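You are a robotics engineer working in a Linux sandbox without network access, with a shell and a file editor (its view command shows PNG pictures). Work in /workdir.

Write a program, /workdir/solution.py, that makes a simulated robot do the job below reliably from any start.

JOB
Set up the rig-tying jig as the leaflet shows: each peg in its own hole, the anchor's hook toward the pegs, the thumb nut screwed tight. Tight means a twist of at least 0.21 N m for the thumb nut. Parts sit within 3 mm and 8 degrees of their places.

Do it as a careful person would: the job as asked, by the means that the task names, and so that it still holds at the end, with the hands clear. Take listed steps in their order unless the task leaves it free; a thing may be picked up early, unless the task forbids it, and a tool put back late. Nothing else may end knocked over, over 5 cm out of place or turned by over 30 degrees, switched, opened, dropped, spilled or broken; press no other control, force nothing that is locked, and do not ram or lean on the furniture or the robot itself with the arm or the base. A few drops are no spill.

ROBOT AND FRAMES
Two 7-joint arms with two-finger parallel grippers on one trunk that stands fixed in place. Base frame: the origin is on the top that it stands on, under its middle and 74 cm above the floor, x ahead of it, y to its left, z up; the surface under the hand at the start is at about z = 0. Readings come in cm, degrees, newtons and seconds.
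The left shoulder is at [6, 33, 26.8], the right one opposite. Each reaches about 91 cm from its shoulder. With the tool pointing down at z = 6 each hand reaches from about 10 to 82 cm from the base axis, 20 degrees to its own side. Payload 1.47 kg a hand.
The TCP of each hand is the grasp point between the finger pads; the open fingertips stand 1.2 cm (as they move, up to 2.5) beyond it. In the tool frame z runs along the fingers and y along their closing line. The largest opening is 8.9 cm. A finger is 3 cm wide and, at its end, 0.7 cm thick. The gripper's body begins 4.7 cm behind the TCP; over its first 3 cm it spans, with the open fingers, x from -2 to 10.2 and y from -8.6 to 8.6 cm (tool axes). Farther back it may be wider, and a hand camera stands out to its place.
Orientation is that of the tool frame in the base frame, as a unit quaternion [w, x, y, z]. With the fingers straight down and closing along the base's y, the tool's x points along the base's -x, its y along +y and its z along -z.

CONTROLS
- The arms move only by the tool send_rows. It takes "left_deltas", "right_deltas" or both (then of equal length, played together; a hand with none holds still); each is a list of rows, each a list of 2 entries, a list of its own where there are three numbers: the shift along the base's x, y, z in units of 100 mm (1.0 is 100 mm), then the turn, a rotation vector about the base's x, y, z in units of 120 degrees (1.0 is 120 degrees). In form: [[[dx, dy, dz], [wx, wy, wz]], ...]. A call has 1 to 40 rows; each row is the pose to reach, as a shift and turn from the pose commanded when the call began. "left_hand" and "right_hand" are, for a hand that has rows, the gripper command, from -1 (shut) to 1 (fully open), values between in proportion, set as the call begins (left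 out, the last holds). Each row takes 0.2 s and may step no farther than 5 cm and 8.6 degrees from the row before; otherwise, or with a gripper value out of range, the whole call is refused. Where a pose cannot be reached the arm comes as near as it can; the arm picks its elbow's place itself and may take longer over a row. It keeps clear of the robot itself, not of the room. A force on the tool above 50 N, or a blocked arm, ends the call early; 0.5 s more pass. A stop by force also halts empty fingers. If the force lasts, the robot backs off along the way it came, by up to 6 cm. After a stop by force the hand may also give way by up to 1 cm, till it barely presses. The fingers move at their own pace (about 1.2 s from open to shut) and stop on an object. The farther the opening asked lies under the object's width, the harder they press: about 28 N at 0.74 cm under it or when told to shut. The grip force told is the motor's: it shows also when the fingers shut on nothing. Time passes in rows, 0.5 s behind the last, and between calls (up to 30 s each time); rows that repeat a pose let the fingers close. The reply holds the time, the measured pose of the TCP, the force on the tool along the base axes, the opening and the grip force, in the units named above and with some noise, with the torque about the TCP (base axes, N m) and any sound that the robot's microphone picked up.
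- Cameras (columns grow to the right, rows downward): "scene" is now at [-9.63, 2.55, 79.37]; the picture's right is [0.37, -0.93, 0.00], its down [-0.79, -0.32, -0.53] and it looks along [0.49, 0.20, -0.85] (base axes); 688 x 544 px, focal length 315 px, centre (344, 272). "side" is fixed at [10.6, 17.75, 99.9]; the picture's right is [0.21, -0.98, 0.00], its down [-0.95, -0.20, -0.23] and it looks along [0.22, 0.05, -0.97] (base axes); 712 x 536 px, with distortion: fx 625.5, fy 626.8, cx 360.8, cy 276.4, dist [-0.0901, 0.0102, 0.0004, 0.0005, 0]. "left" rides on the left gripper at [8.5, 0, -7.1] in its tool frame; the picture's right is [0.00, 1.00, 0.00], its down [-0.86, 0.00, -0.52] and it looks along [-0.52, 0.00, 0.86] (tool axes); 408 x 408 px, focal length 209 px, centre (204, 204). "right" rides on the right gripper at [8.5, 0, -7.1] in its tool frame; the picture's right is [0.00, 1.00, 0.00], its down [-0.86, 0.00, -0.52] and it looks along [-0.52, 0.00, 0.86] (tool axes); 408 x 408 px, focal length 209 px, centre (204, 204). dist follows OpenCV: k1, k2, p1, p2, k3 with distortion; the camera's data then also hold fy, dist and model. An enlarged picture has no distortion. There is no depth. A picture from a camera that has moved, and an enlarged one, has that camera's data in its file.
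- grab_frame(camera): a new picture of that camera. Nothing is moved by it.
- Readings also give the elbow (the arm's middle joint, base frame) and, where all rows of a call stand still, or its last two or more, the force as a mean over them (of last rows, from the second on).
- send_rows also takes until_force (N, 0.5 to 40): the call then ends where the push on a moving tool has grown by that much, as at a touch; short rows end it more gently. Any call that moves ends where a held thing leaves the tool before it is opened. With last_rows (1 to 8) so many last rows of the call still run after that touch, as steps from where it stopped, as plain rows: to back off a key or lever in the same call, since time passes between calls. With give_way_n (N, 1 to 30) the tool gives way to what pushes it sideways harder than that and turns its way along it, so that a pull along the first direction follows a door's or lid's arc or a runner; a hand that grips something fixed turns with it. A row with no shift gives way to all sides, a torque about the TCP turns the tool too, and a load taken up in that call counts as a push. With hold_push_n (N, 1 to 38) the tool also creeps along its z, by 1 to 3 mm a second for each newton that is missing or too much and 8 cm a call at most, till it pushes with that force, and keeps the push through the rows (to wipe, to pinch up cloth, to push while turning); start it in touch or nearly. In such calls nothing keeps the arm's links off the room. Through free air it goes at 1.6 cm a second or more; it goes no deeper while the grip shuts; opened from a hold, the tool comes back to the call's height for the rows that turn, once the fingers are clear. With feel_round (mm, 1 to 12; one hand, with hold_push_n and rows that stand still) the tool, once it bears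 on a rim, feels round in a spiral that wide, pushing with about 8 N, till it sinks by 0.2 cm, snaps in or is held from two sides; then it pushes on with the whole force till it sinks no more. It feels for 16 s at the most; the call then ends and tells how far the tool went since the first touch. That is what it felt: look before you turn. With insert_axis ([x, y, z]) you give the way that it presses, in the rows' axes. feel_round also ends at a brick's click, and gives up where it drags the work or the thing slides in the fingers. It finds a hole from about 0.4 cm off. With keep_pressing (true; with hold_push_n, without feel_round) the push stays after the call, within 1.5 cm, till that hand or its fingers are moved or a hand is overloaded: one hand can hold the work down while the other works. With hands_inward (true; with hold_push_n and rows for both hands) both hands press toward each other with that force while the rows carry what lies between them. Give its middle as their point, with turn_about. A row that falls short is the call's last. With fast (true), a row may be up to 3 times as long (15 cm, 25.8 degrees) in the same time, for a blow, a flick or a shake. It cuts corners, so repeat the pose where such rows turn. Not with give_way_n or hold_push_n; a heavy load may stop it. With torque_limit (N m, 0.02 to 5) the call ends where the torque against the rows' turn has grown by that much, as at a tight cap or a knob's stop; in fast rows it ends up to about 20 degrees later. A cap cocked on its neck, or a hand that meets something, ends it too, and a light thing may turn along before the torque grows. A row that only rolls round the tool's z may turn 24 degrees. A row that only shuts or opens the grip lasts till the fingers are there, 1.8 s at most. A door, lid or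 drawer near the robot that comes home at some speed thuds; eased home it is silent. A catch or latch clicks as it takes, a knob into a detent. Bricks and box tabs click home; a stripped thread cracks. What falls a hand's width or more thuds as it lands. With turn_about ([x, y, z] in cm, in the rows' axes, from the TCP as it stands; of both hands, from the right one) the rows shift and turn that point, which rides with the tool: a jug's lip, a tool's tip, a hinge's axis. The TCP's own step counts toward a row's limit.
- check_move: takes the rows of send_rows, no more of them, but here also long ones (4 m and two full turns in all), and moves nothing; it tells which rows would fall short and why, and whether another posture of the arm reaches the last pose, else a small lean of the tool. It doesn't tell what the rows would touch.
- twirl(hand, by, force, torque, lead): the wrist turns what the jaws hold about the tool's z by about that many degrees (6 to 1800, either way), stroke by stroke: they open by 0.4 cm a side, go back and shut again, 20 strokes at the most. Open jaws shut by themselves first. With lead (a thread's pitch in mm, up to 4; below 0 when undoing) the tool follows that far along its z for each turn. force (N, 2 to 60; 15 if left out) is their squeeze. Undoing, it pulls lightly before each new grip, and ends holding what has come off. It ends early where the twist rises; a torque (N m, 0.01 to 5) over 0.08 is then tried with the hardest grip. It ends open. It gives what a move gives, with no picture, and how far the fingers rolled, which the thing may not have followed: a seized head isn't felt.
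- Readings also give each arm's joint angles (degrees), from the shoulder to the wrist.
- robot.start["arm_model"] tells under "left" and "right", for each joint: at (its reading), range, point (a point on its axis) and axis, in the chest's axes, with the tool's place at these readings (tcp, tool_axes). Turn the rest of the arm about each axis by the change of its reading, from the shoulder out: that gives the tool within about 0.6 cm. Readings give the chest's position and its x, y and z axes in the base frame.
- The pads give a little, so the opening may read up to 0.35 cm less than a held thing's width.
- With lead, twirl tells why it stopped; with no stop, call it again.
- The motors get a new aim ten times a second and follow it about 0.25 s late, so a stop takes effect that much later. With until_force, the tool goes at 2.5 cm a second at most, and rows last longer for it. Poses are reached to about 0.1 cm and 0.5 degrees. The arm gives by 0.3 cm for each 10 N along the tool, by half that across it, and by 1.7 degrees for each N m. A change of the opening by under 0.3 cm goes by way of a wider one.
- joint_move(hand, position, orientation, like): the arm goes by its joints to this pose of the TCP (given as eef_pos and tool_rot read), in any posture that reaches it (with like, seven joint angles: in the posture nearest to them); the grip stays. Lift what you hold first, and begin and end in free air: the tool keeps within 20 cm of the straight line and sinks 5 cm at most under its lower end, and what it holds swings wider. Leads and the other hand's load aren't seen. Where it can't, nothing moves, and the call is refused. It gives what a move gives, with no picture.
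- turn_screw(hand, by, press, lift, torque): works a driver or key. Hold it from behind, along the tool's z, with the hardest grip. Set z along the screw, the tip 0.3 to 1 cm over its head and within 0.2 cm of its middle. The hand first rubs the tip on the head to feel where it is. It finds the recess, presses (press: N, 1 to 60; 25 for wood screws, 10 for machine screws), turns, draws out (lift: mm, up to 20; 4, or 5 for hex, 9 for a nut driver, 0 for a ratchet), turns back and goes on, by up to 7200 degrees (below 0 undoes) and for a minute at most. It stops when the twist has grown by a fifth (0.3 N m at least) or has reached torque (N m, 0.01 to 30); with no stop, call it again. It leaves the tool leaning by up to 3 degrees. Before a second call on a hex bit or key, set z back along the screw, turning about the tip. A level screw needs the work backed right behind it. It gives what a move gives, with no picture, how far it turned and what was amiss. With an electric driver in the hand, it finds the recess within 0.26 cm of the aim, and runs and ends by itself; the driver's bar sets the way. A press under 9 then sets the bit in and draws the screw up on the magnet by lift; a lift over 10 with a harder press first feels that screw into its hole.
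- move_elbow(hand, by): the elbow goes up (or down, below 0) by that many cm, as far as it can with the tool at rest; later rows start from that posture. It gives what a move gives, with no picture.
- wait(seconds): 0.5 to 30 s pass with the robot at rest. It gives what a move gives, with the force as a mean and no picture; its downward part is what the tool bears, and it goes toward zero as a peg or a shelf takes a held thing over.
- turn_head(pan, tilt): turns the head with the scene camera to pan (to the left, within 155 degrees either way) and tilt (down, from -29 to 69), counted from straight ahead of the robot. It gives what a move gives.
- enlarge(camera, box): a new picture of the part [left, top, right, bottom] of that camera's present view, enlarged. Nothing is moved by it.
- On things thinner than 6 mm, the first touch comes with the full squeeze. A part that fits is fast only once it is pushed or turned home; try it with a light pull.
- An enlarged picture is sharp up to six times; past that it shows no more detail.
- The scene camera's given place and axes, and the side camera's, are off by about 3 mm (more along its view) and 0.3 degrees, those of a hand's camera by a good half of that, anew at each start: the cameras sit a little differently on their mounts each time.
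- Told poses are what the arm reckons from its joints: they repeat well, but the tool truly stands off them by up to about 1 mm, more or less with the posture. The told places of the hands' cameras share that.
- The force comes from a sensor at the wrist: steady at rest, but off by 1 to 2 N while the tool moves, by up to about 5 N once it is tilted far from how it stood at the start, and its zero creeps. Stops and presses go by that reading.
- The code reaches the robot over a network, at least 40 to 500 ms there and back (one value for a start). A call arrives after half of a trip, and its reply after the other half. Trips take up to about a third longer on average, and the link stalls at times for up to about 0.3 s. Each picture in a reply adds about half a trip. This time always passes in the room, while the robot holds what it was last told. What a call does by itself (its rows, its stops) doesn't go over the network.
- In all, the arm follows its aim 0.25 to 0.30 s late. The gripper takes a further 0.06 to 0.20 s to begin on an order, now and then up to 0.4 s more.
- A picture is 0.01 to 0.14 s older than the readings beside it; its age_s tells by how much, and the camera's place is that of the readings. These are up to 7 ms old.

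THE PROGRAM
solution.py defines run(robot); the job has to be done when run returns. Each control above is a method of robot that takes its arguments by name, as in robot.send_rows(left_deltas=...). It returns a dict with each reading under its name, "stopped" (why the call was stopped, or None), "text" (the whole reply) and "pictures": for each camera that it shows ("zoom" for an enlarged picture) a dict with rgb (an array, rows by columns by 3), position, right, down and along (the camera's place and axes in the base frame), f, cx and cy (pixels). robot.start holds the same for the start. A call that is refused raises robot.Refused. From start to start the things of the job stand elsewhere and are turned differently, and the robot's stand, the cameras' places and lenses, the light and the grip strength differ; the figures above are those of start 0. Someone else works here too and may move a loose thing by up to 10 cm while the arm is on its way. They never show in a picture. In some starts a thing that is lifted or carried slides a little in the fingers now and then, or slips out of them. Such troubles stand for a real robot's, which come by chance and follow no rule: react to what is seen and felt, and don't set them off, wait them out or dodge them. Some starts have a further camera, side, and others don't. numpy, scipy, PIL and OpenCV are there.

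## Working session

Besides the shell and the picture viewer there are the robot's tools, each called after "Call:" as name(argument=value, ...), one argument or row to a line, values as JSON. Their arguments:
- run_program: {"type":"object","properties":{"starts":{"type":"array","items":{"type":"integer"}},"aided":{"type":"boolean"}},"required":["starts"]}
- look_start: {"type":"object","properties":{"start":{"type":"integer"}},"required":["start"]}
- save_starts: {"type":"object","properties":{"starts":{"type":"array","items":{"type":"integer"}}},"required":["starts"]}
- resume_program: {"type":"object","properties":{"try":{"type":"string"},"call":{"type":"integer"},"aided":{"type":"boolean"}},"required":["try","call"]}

Start 0 reads:
t: 0.0
left_eef_pos: [33.95, 48.87, 28.26]
left_tool_rot: [0.0, -0.001, 1.0, 0.0]
left_ft_force: [0.0, 0.0, 0.0]
left_wrist_torque: [0.0, 0.0, 0.0]
left_grip_width: 8.89
left_finger_force: 0.1
left_joint angles: [-49.5, -32.3, 15.9, 136.2, 8.7, 75.3, 141.9]
left_elbow: [-0.29, 23.41, 54.3]
right_eef_pos: [38.86, 4.76, 36.03]
right_tool_rot: [0.0, 0.0, 1.0, 0.0]
right_ft_force: [0.0, 0.0, 0.0]
right_wrist_torque: [0.0, 0.0, 0.0]
right_grip_width: 8.89
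right_finger_force: 0.1
right_joint angles: [44.5, 4.9, 4.7, 89.5, -0.4, 85.7, -130.8]
right_elbow: [11.2, -27.28, 55.6]
chest position: [0.01, -0.01, 26.79]
chest axes: [[1.0, 0.0004, 0.0], [-0.0004, 1.0, 0.0], [0.0, 0.0, 1.0]]
head pan, tilt: [21.8, 58.2]
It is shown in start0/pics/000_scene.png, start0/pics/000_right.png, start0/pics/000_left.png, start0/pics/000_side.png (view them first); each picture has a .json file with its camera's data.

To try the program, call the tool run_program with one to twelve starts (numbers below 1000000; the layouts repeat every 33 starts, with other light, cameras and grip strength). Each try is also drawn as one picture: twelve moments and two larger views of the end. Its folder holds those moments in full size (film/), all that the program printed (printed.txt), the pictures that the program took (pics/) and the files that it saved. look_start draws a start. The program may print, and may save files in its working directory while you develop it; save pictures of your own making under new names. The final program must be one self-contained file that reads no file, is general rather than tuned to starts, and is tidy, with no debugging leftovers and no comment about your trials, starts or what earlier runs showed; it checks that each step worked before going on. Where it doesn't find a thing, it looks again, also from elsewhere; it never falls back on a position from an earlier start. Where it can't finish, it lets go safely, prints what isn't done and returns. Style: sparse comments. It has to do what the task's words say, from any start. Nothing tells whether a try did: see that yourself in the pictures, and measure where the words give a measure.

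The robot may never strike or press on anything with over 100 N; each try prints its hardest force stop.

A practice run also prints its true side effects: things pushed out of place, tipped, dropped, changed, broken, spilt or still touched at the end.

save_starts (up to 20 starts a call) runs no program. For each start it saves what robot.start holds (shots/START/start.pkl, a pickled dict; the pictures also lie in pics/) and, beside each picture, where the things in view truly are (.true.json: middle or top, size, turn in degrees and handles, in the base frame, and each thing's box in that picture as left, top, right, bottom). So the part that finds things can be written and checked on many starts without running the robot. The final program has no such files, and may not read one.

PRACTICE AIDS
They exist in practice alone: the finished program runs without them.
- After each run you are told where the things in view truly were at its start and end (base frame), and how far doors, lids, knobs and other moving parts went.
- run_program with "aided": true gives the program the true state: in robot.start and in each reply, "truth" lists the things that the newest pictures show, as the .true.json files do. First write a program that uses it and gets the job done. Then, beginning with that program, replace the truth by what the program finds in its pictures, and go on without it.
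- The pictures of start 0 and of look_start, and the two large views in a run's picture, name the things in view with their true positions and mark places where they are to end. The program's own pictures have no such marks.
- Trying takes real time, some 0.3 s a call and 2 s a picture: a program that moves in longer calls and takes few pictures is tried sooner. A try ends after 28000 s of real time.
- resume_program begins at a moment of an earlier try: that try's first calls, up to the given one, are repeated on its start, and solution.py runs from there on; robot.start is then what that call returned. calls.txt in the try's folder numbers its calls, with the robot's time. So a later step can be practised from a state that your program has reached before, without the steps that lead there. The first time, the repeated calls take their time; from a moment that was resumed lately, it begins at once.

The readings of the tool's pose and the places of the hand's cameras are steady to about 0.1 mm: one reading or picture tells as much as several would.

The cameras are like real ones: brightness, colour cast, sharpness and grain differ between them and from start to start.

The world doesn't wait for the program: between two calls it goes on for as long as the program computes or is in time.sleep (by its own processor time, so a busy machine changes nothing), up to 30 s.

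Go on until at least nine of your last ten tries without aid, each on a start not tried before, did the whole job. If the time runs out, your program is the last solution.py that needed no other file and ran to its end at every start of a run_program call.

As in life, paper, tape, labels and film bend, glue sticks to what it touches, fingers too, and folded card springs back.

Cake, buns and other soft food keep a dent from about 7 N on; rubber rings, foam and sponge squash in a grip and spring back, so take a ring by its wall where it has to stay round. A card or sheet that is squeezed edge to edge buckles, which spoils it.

```bash
cd /workdir; ls -laR . | head -50; for f in start0/pics/*.json; do echo $f; cat $f; echo; done; nproc; free -g; python3 -V; pip list 2>/dev/null | head -50
```

```text
.:
total 16
drwxr-xr-x  4 agent agent 4096 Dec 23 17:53 .
drwxr-xr-x 22 root  root  4096 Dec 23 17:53 ..
drwxr-xr-x  2 agent agent 4096 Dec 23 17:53 pics
drwxr-xr-x  3 agent agent 4096 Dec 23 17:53 start0

./pics:
total 8
drwxr-xr-x 2 agent agent 4096 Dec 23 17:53 .
drwxr-xr-x 4 agent agent 4096 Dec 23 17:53 ..

./start0:
total 12
drwxr-xr-x 3 agent agent 4096 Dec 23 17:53 .
drwxr-xr-x 4 agent agent 4096 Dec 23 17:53 ..
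drwxr-xr-x 2 agent agent 4096 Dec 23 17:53 pics

./start0/pics:
total 1688
drwxr-xr-x 2 agent agent   4096 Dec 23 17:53 .
drwxr-xr-x 3 agent agent   4096 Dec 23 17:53 ..
-rw-r--r-- 1 agent agent    191 Jan  1  1970 000_left.json
-rw-r--r-- 1 agent agent 246199 Jan  1  1970 000_left.png
-rw-r--r-- 1 agent agent    190 Jan  1  1970 000_right.json
-rw-r--r-- 1 agent agent 255330 Jan  1  1970 000_right.png
-rw-r--r-- 1 agent agent    193 Jan  1  1970 000_scene.json
-rw-r--r-- 1 agent agent 613525 Jan  1  1970 000_scene.png
-rw-r--r-- 1 agent agent    271 Jan  1  1970 000_side.json
-rw-r--r-- 1 agent agent 578475 Jan  1  1970 000_side.png
start0/pics/000_left.json
{"position": [25.46, 48.94, 35.36], "right": [-0.003, 1.0, 0.0006], "down": [0.8563, 0.0022, 0.5164], "along": [0.5164, 0.0021, -0.8563], "f": 209.1, "cx": 204.0, "cy": 204.0, "age_s": 0.043}
start0/pics/000_right.json
{"position": [30.29, 4.75, 43.16], "right": [-0.0019, 1.0, 0.0012], "down": [0.8561, 0.001, 0.5167], "along": [0.5167, 0.0019, -0.8561], "f": 209.1, "cx": 204.0, "cy": 204.0, "age_s": 0.042}
start0/pics/000_scene.json
{"position": [-9.63, 2.55, 79.37], "right": [0.3716, -0.9284, 0.0], "down": [-0.7892, -0.3159, -0.5267], "along": [0.489, 0.1957, -0.8501], "f": 315.0, "cx": 344.0, "cy": 272.0, "age_s": 0.037}
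start0/pics/000_side.json
{"position": [10.6, 17.75, 99.9], "right": [0.2097, -0.9778, 0.0], "down": [-0.9522, -0.2042, -0.2271], "along": [0.2221, 0.0476, -0.9739], "f": 625.5, "cx": 360.8, "cy": 276.4, "fy": 626.8, "dist": [-0.0901, 0.0102, 0.0004, 0.0005, 0], "model": "radial", "age_s": 0.123}
2
               total        used        free      shared  buff/cache   available
Mem:               3           0           3           0           0           3
Swap:              0           0           0
Python 3.13.15
```

View /workdir/start0/pics/000_scene.png

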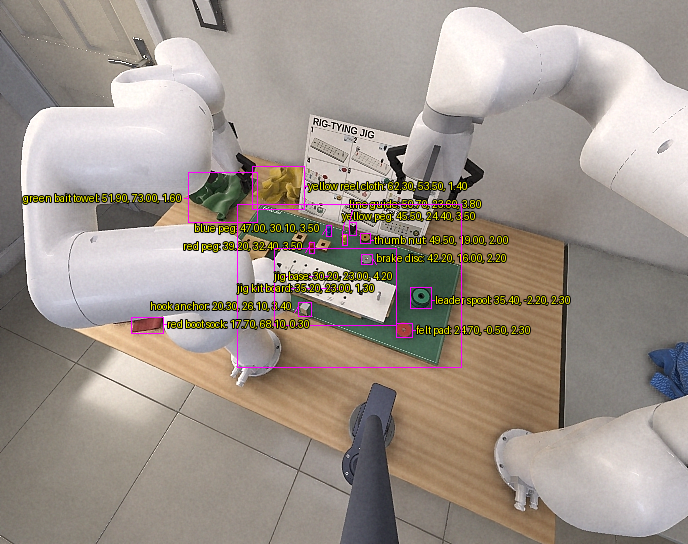

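View /workdir/start0/pics/000_side.png

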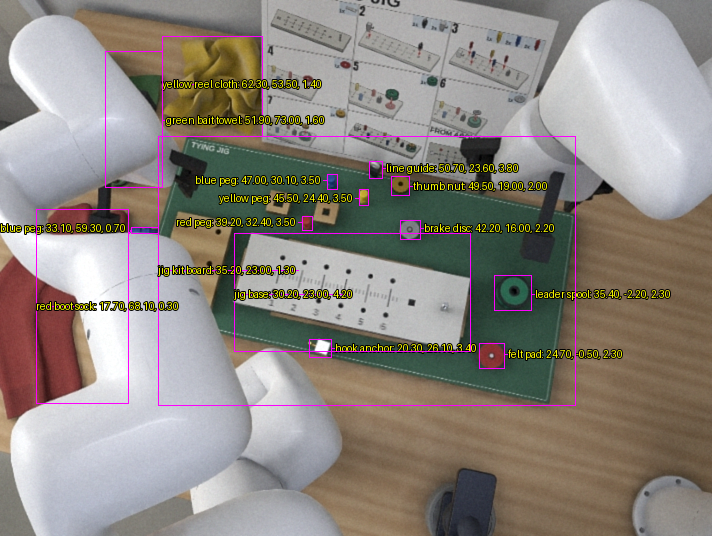

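View /workdir/start0/pics/000_left.png

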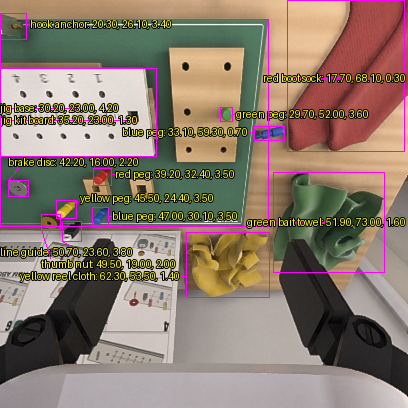

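View /workdir/start0/pics/000_right.png

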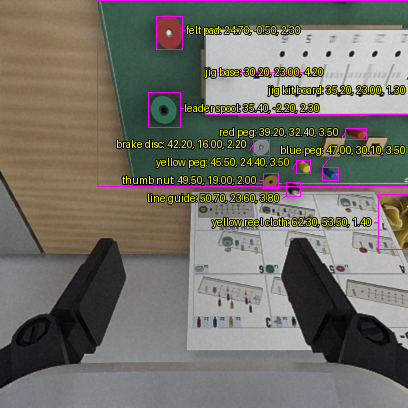

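Call:
save_starts(
  starts=[0,1,2,3,4,5,6,7,8,9,10,11,12,13,14,15,16,17,18,19],
)

```text
shots/0: start.pkl, pics/000_scene.true.json, pics/000_right.true.json, pics/000_left.true.json, pics/000_side.true.json
shots/1: start.pkl, pics/000_scene.true.json, pics/000_right.true.json, pics/000_left.true.json, pics/000_side.true.json
shots/2: start.pkl, pics/000_scene.true.json, pics/000_right.true.json, pics/000_left.true.json, pics/000_side.true.json
shots/3: start.pkl, pics/000_scene.true.json, pics/000_right.true.json, pics/000_left.true.json, pics/000_side.true.json
shots/4: start.pkl, pics/000_scene.true.json, pics/000_right.true.json, pics/000_left.true.json, pics/000_side.true.json
shots/5: start.pkl, pics/000_scene.true.json, pics/000_right.true.json, pics/000_left.true.json, pics/000_side.true.json
shots/6: start.pkl, pics/000_scene.true.json, pics/000_right.true.json, pics/000_left.true.json, pics/000_side.true.json
shots/7: start.pkl, pics/000_scene.true.json, pics/000_right.true.json, pics/000_left.true.json, pics/000_side.true.json
shots/8: start.pkl, pics/000_scene.true.json, pics/000_right.true.json, pics/000_left.true.json, pics/000_side.true.json
shots/9: start.pkl, pics/000_scene.true.json, pics/000_right.true.json, pics/000_left.true.json, pics/000_side.true.json
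shots/10: start.pkl, pics/000_scene.true.json, pics/000_right.true.json, pics/000_left.true.json, pics/000_side.true.json
shots/11: start.pkl, pics/000_scene.true.json, pics/000_right.true.json, pics/000_left.true.json, pics/000_side.true.json
shots/12: start.pkl, pics/000_scene.true.json, pics/000_right.true.json, pics/000_left.true.json, pics/000_side.true.json
shots/13: start.pkl, pics/000_scene.true.json, pics/000_right.true.json, pics/000_left.true.json, pics/000_side.true.json
shots/14: start.pkl, pics/000_scene.true.json, pics/000_right.true.json, pics/000_left.true.json, pics/000_side.true.json
shots/15: start.pkl, pics/000_scene.true.json, pics/000_right.true.json, pics/000_left.true.json, pics/000_side.true.json
shots/16: start.pkl, pics/000_scene.true.json, pics/000_right.true.json, pics/000_left.true.json, pics/000_side.true.json
shots/17: start.pkl, pics/000_scene.true.json, pics/000_right.true.json, pics/000_left.true.json, pics/000_side.true.json
shots/18: start.pkl, pics/000_scene.true.json, pics/000_right.true.json, pics/000_left.true.json, pics/000_side.true.json
shots/19: start.pkl, pics/000_scene.true.json, pics/000_right.true.json, pics/000_left.true.json, pics/000_side.true.json
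```

```bash
cd /workdir; cat > solution.py <<'E'
def run(robot):
    s = robot.start
    print({k: (v if k not in ("pictures",) else list(v)) for k, v in s.items()})
    print([m for m in dir(robot) if not m.startswith('_')])
    r = robot.enlarge(camera="scene", box=[290, 105, 450, 235])
    print(r["text"])
    r = robot.enlarge(camera="side", box=[250, 0, 570, 190])
    r = robot.enlarge(camera="side", box=[160, 130, 380, 300])
    r = robot.enlarge(camera="side", box=[340, 140, 560, 310])
    r = robot.enlarge(camera="side", box=[220, 220, 520, 380])
    r = robot.enlarge(camera="right", box=[180, 180, 408, 360])
E
```

```text
(no output)
```

Call:
run_program(
  starts=[0],
  aided=true,
)

```text
start 0: the program ran to its end; ended at 3 s after 6 calls; force stops 0; side effects: none; picture: runs/002_start0/film.png
truly, at the start (base frame, cm): red peg middle [39.2, 32.4, 3.5], turned -93.0 degrees; blue peg middle [33.1, 59.3, 0.7], turned 13.0 degrees; yellow peg middle [45.5, 24.4, 3.5], turned -34.0 degrees; blue peg middle [47.0, 30.1, 3.5], turned 82.0 degrees; hook anchor middle [20.3, 26.1, 3.4], turned 83.0 degrees; line guide middle [50.7, 23.6, 3.8], turned -15.0 degrees; felt pad middle [24.7, -0.5, 2.3], turned -90.0 degrees; leader spool middle [35.4, -2.2, 2.3], turned 28.0 degrees; brake disc middle [42.2, 16.0, 2.2], turned -90.0 degrees; thumb nut middle [49.5, 19.0, 2.0], turned 40.0 degrees; green peg middle [29.7, 52.0, 3.6], turned -90.0 degrees; jig kit board middle [35.2, 23.0, 1.3], turned -90.0 degrees; jig base middle [30.2, 23.0, 4.2], turned -90.0 degrees; red boot sock middle [17.7, 68.1, 0.3], its own corners (two of the hem, then the upper outer ends) [[35.8, 63.8, 0.6], [18.3, 76.5, 0.1], [-1.8, 66.6, 0.2],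 [2.0, 60.0, 0.6]], the middle of its top edge [20.5, 67.0, 0.2], 100% lying open; yellow reel cloth middle [62.3, 53.5, 1.4], its own corners [[54.8, 62.9, 0.1], [53.9, 46.5, 0.1], [68.3, 45.3, 0.1], [69.6, 63.9, 0.1]], 37% lying open; green bait towel middle [51.9, 73.0, 1.6], its own corners [[40.9, 64.5, 1.2], [62.0, 65.3, 0.3], [59.9, 83.2, 0.6], [43.4, 79.9, 3.9]], 37% lying open
truly, at the end (base frame, cm): red peg middle [39.2, 32.4, 3.5], turned -93.0 degrees; blue peg middle [33.1, 59.3, 0.7], turned 13.0 degrees; yellow peg middle [45.5, 24.4, 3.5], turned -34.0 degrees; blue peg middle [47.0, 30.1, 3.5], turned 82.0 degrees; hook anchor middle [20.3, 26.1, 3.4], turned 83.0 degrees; line guide middle [50.7, 23.6, 3.8], turned -15.0 degrees; felt pad middle [24.7, -0.5, 2.3], turned -90.0 degrees; leader spool middle [35.4, -2.2, 2.3], turned 28.0 degrees; brake disc middle [42.2, 16.0, 2.2], turned -90.0 degrees; thumb nut middle [49.5, 19.0, 2.0], turned 40.0 degrees; green peg middle [29.7, 52.0, 3.6], turned -90.0 degrees; jig kit board middle [35.2, 23.0, 1.3], turned -90.0 degrees; jig base middle [30.2, 23.0, 4.2], turned -90.0 degrees; red boot sock middle [17.7, 68.1, 0.3], its own corners (two of the hem, then the upper outer ends) [[35.8, 63.8, 0.6], [18.3, 76.5, 0.1], [-1.8, 66.6, 0.2], [2.0, 60.0, 0.6]], the middle of its top edge [20.5, 67.0, 0.2], 100% lying open; yellow reel cloth middle [62.3, 53.5, 1.4], its own corners [[54.8, 62.9, 0.1], [53.9, 46.5, 0.1], [68.3, 45.3, 0.1], [69.6, 63.9, 0.1]], 37% lying open; green bait towel middle [51.9, 73.0, 1.6], its own corners [[40.9, 64.5, 1.2], [62.0, 65.3, 0.3], [59.9, 83.2, 0.6], [43.4, 79.9, 3.9]], 37% lying open
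 'centre': [30.2, 23.0, 4.2], 'size': [36.0, 11.6, 6.0], 'yaw': -90.0, 'tilt': 0, 'foot_top_z': [1.2, 7.2]}, {'name': 'red boot sock', 'centre': [17.7, 68.1, 0.3], 'corners': [[-1.8, 66.6, 0.2], [2.0, 60.0, 0.6], [35.4, 63.3, 0.6], [34.4, 69.1, 0.4]], 'top_z': 1.0, 'own_corners': [[35.8, 63.8, 0.6], [18.3, 76.5, 0.1], [-1.8, 66.6, 0.2], [2.0, 60.0, 0.6]], 'lies_open': 1.0, 'neck': [20.5, 67.0, 0.2]}, {'name': 'yellow reel cloth', 'centre': [62.3, 53.5, 1.4], 'corners': [[54.8, 62.9, 0.1], [53.9, 46.5, 0.1], [68.3, 45.3, 0.1], [69.6, 63.9, 0.1]], 'top_z': 4.4, 'own_corners': [[54.8, 62.9, 0.1], [53.9, 46.5, 0.1], [68.3, 45.3, 0.1], [69.6, 63.9, 0.1]], 'lies_open': 0.37}, {'name': 'green bait towel', 'centre': [51.9, 73.0, 1.6], 'corners': [[43.4, 79.9, 3.9], [40.1, 65.0, 1.6], [62.0, 65.3, 0.3], [59.9, 83.2, 0.6]], 'top_z': 5.1, 'own_corners': [[40.9, 64.5, 1.2], [62.0, 65.3, 0.3], [59.9, 83.2, 0.6], [43.4, 79.9, 3.9]], 'lies_open': 0.37}], 'pictures': ['scene', 'right', 'left', 'side'], 'arm_model': {'left': {'at': [-49.52, -32.29, 15.9, 136.21, 8.73, 75.26, 141.85], 'range': [[-175.0, 175.0], [-116.0, 118.0], [-175.0, 175.0], [-3.0, 181.0], [-175.0, 175.0], [-95.0, 178.0], [-175.0, 175.0]], 'point': [[6.0, 33.0, 0.0], [6.0, 33.0, 0.0], [-4.16, 21.09, 24.77], [-0.3, 23.41, 27.47], [27.99, 44.18, 26.15], [27.99, 44.18, 26.15], [33.96, 48.87, 16.45]], 'axis': [[0.0, 0.0, -1.0], [-0.7606, 0.6492, 0.0], [0.3468, 0.4063, -0.8454], [-0.5811, 0.8006, 0.1464], [-0.7599, -0.5981, 0.2547], [-0.6186, 0.7857, -0.0004], [0.0, 0.0005, 1.0]], 'slides': [False, False, False, False, False, False, False], 'tcp': [33.96, 48.87, 1.47], 'tool_axes': [[-1.0, -0.0012, 0.0], [-0.0012, 1.0, -0.0005], [0.0, -0.0005, -1.0]]}, 'right': {'at': [44.51, 4.85, 4.71, 89.47, -0.4, 85.68, -130.76], 'range':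 [[-175.0, 175.0], [-116.0, 118.0], [-175.0, 175.0], [-3.0, 181.0], [-175.0, 175.0], [-95.0, 178.0], [-175.0, 175.0]], 'point': [[6.0, -33.0, 0.0], [6.0, -33.0, 0.0], [7.77, -31.26, 29.2], [11.18, -27.3, 28.76], [33.9, -1.02, 33.91], [33.9, -1.02, 33.91], [38.87, 4.73, 24.21]], 'axis': [[0.0, 0.0, 1.0], [-0.7011, 0.7131, 0.0], [0.0603, 0.0593, 0.9964], [-0.7571, 0.6533, 0.0069], [0.6511, 0.7553, -0.0751], [-0.7574, 0.6529, 0.0], [0.0002, 0.0002, -1.0]], 'slides': [False, False, False, False, False, False, False], 'tcp': [38.87, 4.74, 9.23], 'tool_axes': [[-1.0, 0.0, -0.0002], [0.0, 1.0, 0.0002], [0.0002, 0.0002, -1.0]]}}}
['Refused', 'start']
4.18 times; it has an f, cx and cy of its own
```

```bash
cd /workdir; ls -R runs/002_start0; cat runs/002_start0/calls.txt; cat runs/002_start0/printed.txt | head -c 6000; echo; cat shots/0/pics/000_side.true.json
```

```text
runs/002_start0:
calls.txt
film
film.png
pics
printed.txt
solution.py

runs/002_start0/film:
00_0s.png
01_0s.png
02_0s.png
03_0s.png
04_0s.png
05_0s.png
06_3s.png
07_3s.png
08_3s.png
09_3s.png
10_3s.png
11_3s.png

runs/002_start0/pics:
000_left.json
000_left.png
000_right.json
000_right.png
000_scene.json
000_scene.png
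000_side.json
000_side.png
001_zoom.json
001_zoom.png
002_zoom.json
002_zoom.png
003_zoom.json
003_zoom.png
004_zoom.json
004_zoom.png
005_zoom.json
005_zoom.png
006_zoom.json
006_zoom.png
1 0.2 s enlarge
2 0.8 s enlarge
3 1.3 s enlarge
4 1.8 s enlarge
5 2.2 s enlarge
6 2.7 s enlarge
{'stopped': None, 'text': 't: 0.0\nleft_eef_pos: [33.95, 48.87, 28.26]\nleft_tool_rot: [0.0, -0.001, 1.0, 0.0]\nleft_ft_force: [0.0, 0.0, 0.0]\nleft_wrist_torque: [0.0, 0.0, 0.0]\nleft_grip_width: 8.89\nleft_finger_force: 0.1\nleft_joint angles: [-49.5, -32.3, 15.9, 136.2, 8.7, 75.3, 141.9]\nleft_elbow: [-0.29, 23.41, 54.3]\nright_eef_pos: [38.86, 4.76, 36.03]\nright_tool_rot: [0.0, 0.0, 1.0, 0.0]\nright_ft_force: [0.0, 0.0, 0.0]\nright_wrist_torque: [0.0, 0.0, 0.0]\nright_grip_width: 8.89\nright_finger_force: 0.1\nright_joint angles: [44.5, 4.9, 4.7, 89.5, -0.4, 85.7, -130.8]\nright_elbow: [11.2, -27.28, 55.6]\nchest position: [0.01, -0.01, 26.79]\nchest axes: [[1.0, 0.0004, 0.0], [-0.0004, 1.0, 0.0], [0.0, 0.0, 1.0]]\nhead pan, tilt: [21.8, 58.2]', 't': 0.0, 'left_eef_pos': [33.95, 48.87, 28.26], 'left_tool_rot': [0.0, -0.001, 1.0, 0.0], 'left_ft_force': [0.0, 0.0, 0.0], 'left_wrist_torque': [0.0, 0.0, 0.0], 'left_grip_width': 8.89, 'left_finger_force': 0.1, 'left_joint angles': [-49.5, -32.3, 15.9, 136.2, 8.7, 75.3, 141.9], 'left_elbow': [-0.29, 23.41, 54.3], 'right_eef_pos': [38.86, 4.76, 36.03], 'right_tool_rot': [0.0, 0.0, 1.0, 0.0], 'right_ft_force': [0.0, 0.0, 0.0], 'right_wrist_torque': [0.0, 0.0, 0.0], 'right_grip_width': 8.89, 'right_finger_force': 0.1, 'right_joint angles': [44.5, 4.9, 4.7, 89.5, -0.4, 85.7, -130.8], 'right_elbow': [11.2, -27.28, 55.6], 'chest position': [0.01, -0.01, 26.79], 'chest axes': [[1.0, 0.0004, 0.0], [-0.0004, 1.0, 0.0], [0.0, 0.0, 1.0]], 'head pan, tilt':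 [21.8, 58.2], 'truth': [{'name': 'red peg', 'centre': [39.2, 32.4, 3.5], 'size': [1.4, 1.4, 4.5], 'yaw': -93.0, 'tilt': 0, 'foot_top_z': [1.2, 5.7]}, {'name': 'blue peg', 'centre': [33.1, 59.3, 0.7], 'size': [1.4, 1.4, 4.5], 'yaw': 13.0, 'tilt': 90, 'foot_top_z': [-0.2, 1.6]}, {'name': 'yellow peg', 'centre': [45.5, 24.4, 3.5], 'size': [1.4, 1.4, 4.5], 'yaw': -34.0, 'tilt': 0, 'foot_top_z': [1.2, 5.7]}, {'name': 'blue peg', 'centre': [47.0, 30.1, 3.5], 'size': [1.4, 1.4, 4.5], 'yaw': 82.0, 'tilt': 0, 'foot_top_z': [1.2, 5.7]}, {'name': 'hook anchor', 'centre': [20.3, 26.1, 3.4], 'size': [3.3, 2.0, 4.3], 'yaw': 83.0, 'tilt': 0, 'foot_top_z': [1.2, 5.5]}, {'name': 'line guide', 'centre': [50.7, 23.6, 3.8], 'size': [1.6, 1.6, 5.1], 'yaw': -15.0, 'tilt': 0, 'foot_top_z': [1.2, 6.3]}, {'name': 'felt pad', 'centre': [24.7, -0.5, 2.3], 'size': [4.0, 3.8, 0.3], 'yaw': -90.0, 'tilt': 0, 'foot_top_z': [2.1, 2.4]}, {'name': 'leader spool', 'centre': [35.4, -2.2, 2.3], 'size': [5.4, 5.3, 2.2], 'yaw': 28.0, 'tilt': 0, 'foot_top_z': [1.2, 3.4]}, {'name': 'brake disc', 'centre': [42.2, 16.0, 2.2], 'size': [3.2, 3.0, 0.2], 'yaw': -90.0, 'tilt': 0, 'foot_top_z': [2.1, 2.4]}, {'name': 'thumb nut', 'centre': [49.5, 19.0, 2.0], 'size': [3.0, 3.0, 1.5], 'yaw': 40.0, 'tilt': 0, 'foot_top_z': [1.2, 2.7]}, {'name': 'green peg', 'centre': [29.7, 52.0, 3.6], 'size': [1.4, 1.4, 4.5], 'yaw': -90.0, 'tilt': 0, 'foot_top_z': [1.3, 5.8]}, {'name': 'jig kit board', 'centre': [35.2, 23.0, 1.3], 'size': [68.0, 32.0, 2.6], 'yaw': -90.0, 'tilt': 0, 'foot_top_z': [0.0, 2.6]}, {'name': 'jig base', 'centre': [30.2, 23.0, 4.2], 'size': [36.0, 11.6, 6.0], 'yaw': -90.0, 'tilt': 0, 'foot_top_z': [1.2, 7.2]}, {'name': 'red boot sock', 'centre': [17.7, 68.1, 0.3], 'corners': [[-1.8, 66.6, 0.2], [2.0, 60.0, 0.6], [35.4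, 63.3, 0.6], [34.4, 69.1, 0.4]], 'top_z': 1.0, 'own_corners': [[35.8, 63.8, 0.6], [18.3, 76.5, 0.1], [-1.8, 66.6, 0.2], [2.0, 60.0, 0.6]], 'lies_open': 1.0, 'neck': [20.5, 67.0, 0.2]}, {'name': 'yellow reel cloth', 'centre': [62.3, 53.5, 1.4], 'corners': [[54.8, 62.9, 0.1], [53.9, 46.5, 0.1], [68.3, 45.3, 0.1], [69.6, 63.9, 0.1]], 'top_z': 4.4, 'own_corners': [[54.8, 62.9, 0.1], [53.9, 46.5, 0.1], [68.3, 45.3, 0.1], [69.6, 63.9, 0.1]], 'lies_open': 0.37}, {'name': 'green bait towel', 'centre': [51.9, 73.0, 1.6], 'corners': [[43.4, 79.9, 3.9], [40.1, 65.0, 1.6], [62.0, 65.3, 0.3], [59.9, 83.2, 0.6]], 'top_z': 5.1, 'own_corners': [[40.9, 64.5, 1.2], [62.0, 65.3, 0.3], [59.9, 83.2, 0.6], [43.4, 79.9, 3.9]], 'lies_open': 0.37}], 'pictures': ['scene', 'right', 'left', 'side'], 'arm_model': {'left': {'at': [-49.52, -32.29, 15.9, 136.21, 8.73, 75.26, 141.85], 'range': [[-175.0, 175.0], [-116.0, 118.0], [-175.0, 175.0], [-3.0, 181.0], [-175.0, 175.0], [-95.0, 178.0], [-175.0, 175.0]], 'point': [[6.0, 33.0, 0.0], [6.0, 33.0, 0.0], [-4.16, 21.09, 24.77], [-0.3, 23.41, 27.47], [27.99, 44.18, 26.15], [27.99, 44.18, 26.15], [33.96, 48.87, 16.45]], 'axis': [[0.0, 0.0, -1.0], [-0.7606, 0.6492, 0.0], [0.3468, 0.4063, -0.8454], [-0.5811, 0.8006, 0.1464], [-0.7599, -0.5981, 0.2547], [-0.6186, 0.7857, -0.0004], [0.0, 0.0005, 1.0]], 'slides': [False, False, False, False, False, False, False], 'tcp': [33.96, 48.87, 1.47], 'tool_axes': [[-1.0, -0.0012, 0.0], [-0.0012, 1.0, -0.0005], [0.0, -0.0005, -1.0]]}, 'right': {'at': [44.51, 4.85, 4.71, 89.47, -0.4, 85.68, -130.76], 'range': [[-175.0, 175.0], [-116.0, 118.0], [-175.0, 175.0], [-3.0, 181.0], [-175.0, 175.0], [-95.0, 178.0], [-175.0, 175.0]], 'point': [[6.0, -33.0, 0.0], [6.0, -33.0, 0.0], [7.77, -31.26, 29.2], [11.18, -27.3, 28.76], [33.9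, -1.02, 33.91], [33.9, -1.02, 33.91], [38.87, 4.73, 24.21]], 'axis': [[0.0, 0.0, 1.0], [-0.7011, 0.7131, 0.0], [0.0603, 0.0593, 0.9964], [-0.7571, 0.6533, 0.0069], [0.6511, 0.7553, -0.0751], [-0.7574, 0.6529, 0.0], [0.0002, 0.0002, -1.0]], 'slides': [False, False, False, False, False, False, False], 'tcp': [38.87, 4.74, 9.23], 'tool_axes': [[-1.0, 0.0, -0.0002], [0.0, 1.0, 0.0002], [0.0002, 0.0002, -1.0]]}}}
['Refused', 'start']
4.18 times; it has an f, cx and cy of its own

{"time_s": 0.0, "things": [{"name": "red peg", "centre": [39.2, 32.4, 3.5], "size": [1.4, 1.4, 4.5], "yaw": -93.0, "tilt": 0, "foot_top_z": [1.2, 5.7], "box": [302, 216, 312, 230]}, {"name": "blue peg", "centre": [33.1, 59.3, 0.7], "size": [1.4, 1.4, 4.5], "yaw": 13.0, "tilt": 90, "foot_top_z": [-0.2, 1.6], "box": [131, 227, 158, 233]}, {"name": "yellow peg", "centre": [45.5, 24.4, 3.5], "size": [1.4, 1.4, 4.5], "yaw": -34.0, "tilt": 0, "foot_top_z": [1.2, 5.7], "box": [359, 189, 368, 205]}, {"name": "blue peg", "centre": [47.0, 30.1, 3.5], "size": [1.4, 1.4, 4.5], "yaw": 82.0, "tilt": 0, "foot_top_z": [1.2, 5.7], "box": [327, 174, 337, 189]}, {"name": "hook anchor", "centre": [20.3, 26.1, 3.4], "size": [3.3, 2.0, 4.3], "yaw": 83.0, "tilt": 0, "foot_top_z": [1.2, 5.5], "box": [309, 339, 331, 357]}, {"name": "line guide", "centre": [50.7, 23.6, 3.8], "size": [1.6, 1.6, 5.1], "yaw": -15.0, "tilt": 0, "foot_top_z": [1.2, 6.3], "box": [369, 161, 382, 178]}, {"name": "felt pad", "centre": [24.7, -0.5, 2.3], "size": [4.0, 3.8, 0.3], "yaw": -90.0, "tilt": 0, "foot_top_z": [2.1, 2.4], "box": [479, 343, 504, 368]}, {"name": "leader spool", "centre": [35.4, -2.2, 2.3], "size": [5.4, 5.3, 2.2], "yaw": 28.0, "tilt": 0, "foot_top_z": [1.2, 3.4], "box": [494, 275, 531, 310]}, {"name": "brake disc", "centre": [42.2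, 16.0, 2.2], "size": [3.2, 3.0, 0.2], "yaw": -90.0, "tilt": 0, "foot_top_z": [2.1, 2.4], "box": [400, 220, 420, 239]}, {"name": "thumb nut", "centre": [49.5, 19.0, 2.0], "size": [3.0, 3.0, 1.5], "yaw": 40.0, "tilt": 0, "foot_top_z": [1.2, 2.7], "box": [391, 176, 409, 195]}, {"name": "green peg", "centre": [29.7, 52.0, 3.6], "size": [1.4, 1.4, 4.5], "yaw": -90.0, "tilt": 0, "foot_top_z": [1.3, 5.8]}, {"name": "jig kit board", "centre": [35.2, 23.0, 1.3], "size": [68.0, 32.0, 2.6], "yaw": -90.0, "tilt": 0, "foot_top_z": [0.0, 2.6], "box": [158, 136, 575, 405]}, {"name": "jig base", "centre": [30.2, 23.0, 4.2], "size": [36.0, 11.6, 6.0], "yaw": -90.0, "tilt": 0, "foot_top_z": [1.2, 7.2], "box": [234, 233, 470, 351]}, {"name": "red boot sock", "centre": [17.7, 68.1, 0.3], "corners": [[-1.8, 66.6, 0.2], [2.0, 60.0, 0.6], [35.4, 63.3, 0.6], [34.4, 69.1, 0.4]], "top_z": 1.0, "own_corners": [[35.8, 63.8, 0.6], [18.3, 76.5, 0.1], [-1.8, 66.6, 0.2], [2.0, 60.0, 0.6]], "lies_open": 1.0, "neck": [20.5, 67.0, 0.2], "box": [36, 209, 128, 403]}, {"name": "yellow reel cloth", "centre": [62.3, 53.5, 1.4], "corners": [[54.8, 62.9, 0.1], [53.9, 46.5, 0.1], [68.3, 45.3, 0.1], [69.6, 63.9, 0.1]], "top_z": 4.4, "own_corners": [[54.8, 62.9, 0.1], [53.9, 46.5, 0.1], [68.3, 45.3, 0.1], [69.6, 63.9, 0.1]], "lies_open": 0.37, "box": [162, 36, 262, 136]}, {"name": "green bait towel", "centre": [51.9, 73.0, 1.6], "corners": [[43.4, 79.9, 3.9], [40.1, 65.0, 1.6], [62.0, 65.3, 0.3], [59.9, 83.2, 0.6]], "top_z": 5.1, "own_corners": [[40.9, 64.5, 1.2], [62.0, 65.3, 0.3], [59.9, 83.2, 0.6], [43.4, 79.9, 3.9]], "lies_open": 0.37, "box": [105, 51, 162, 187]}]}
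```

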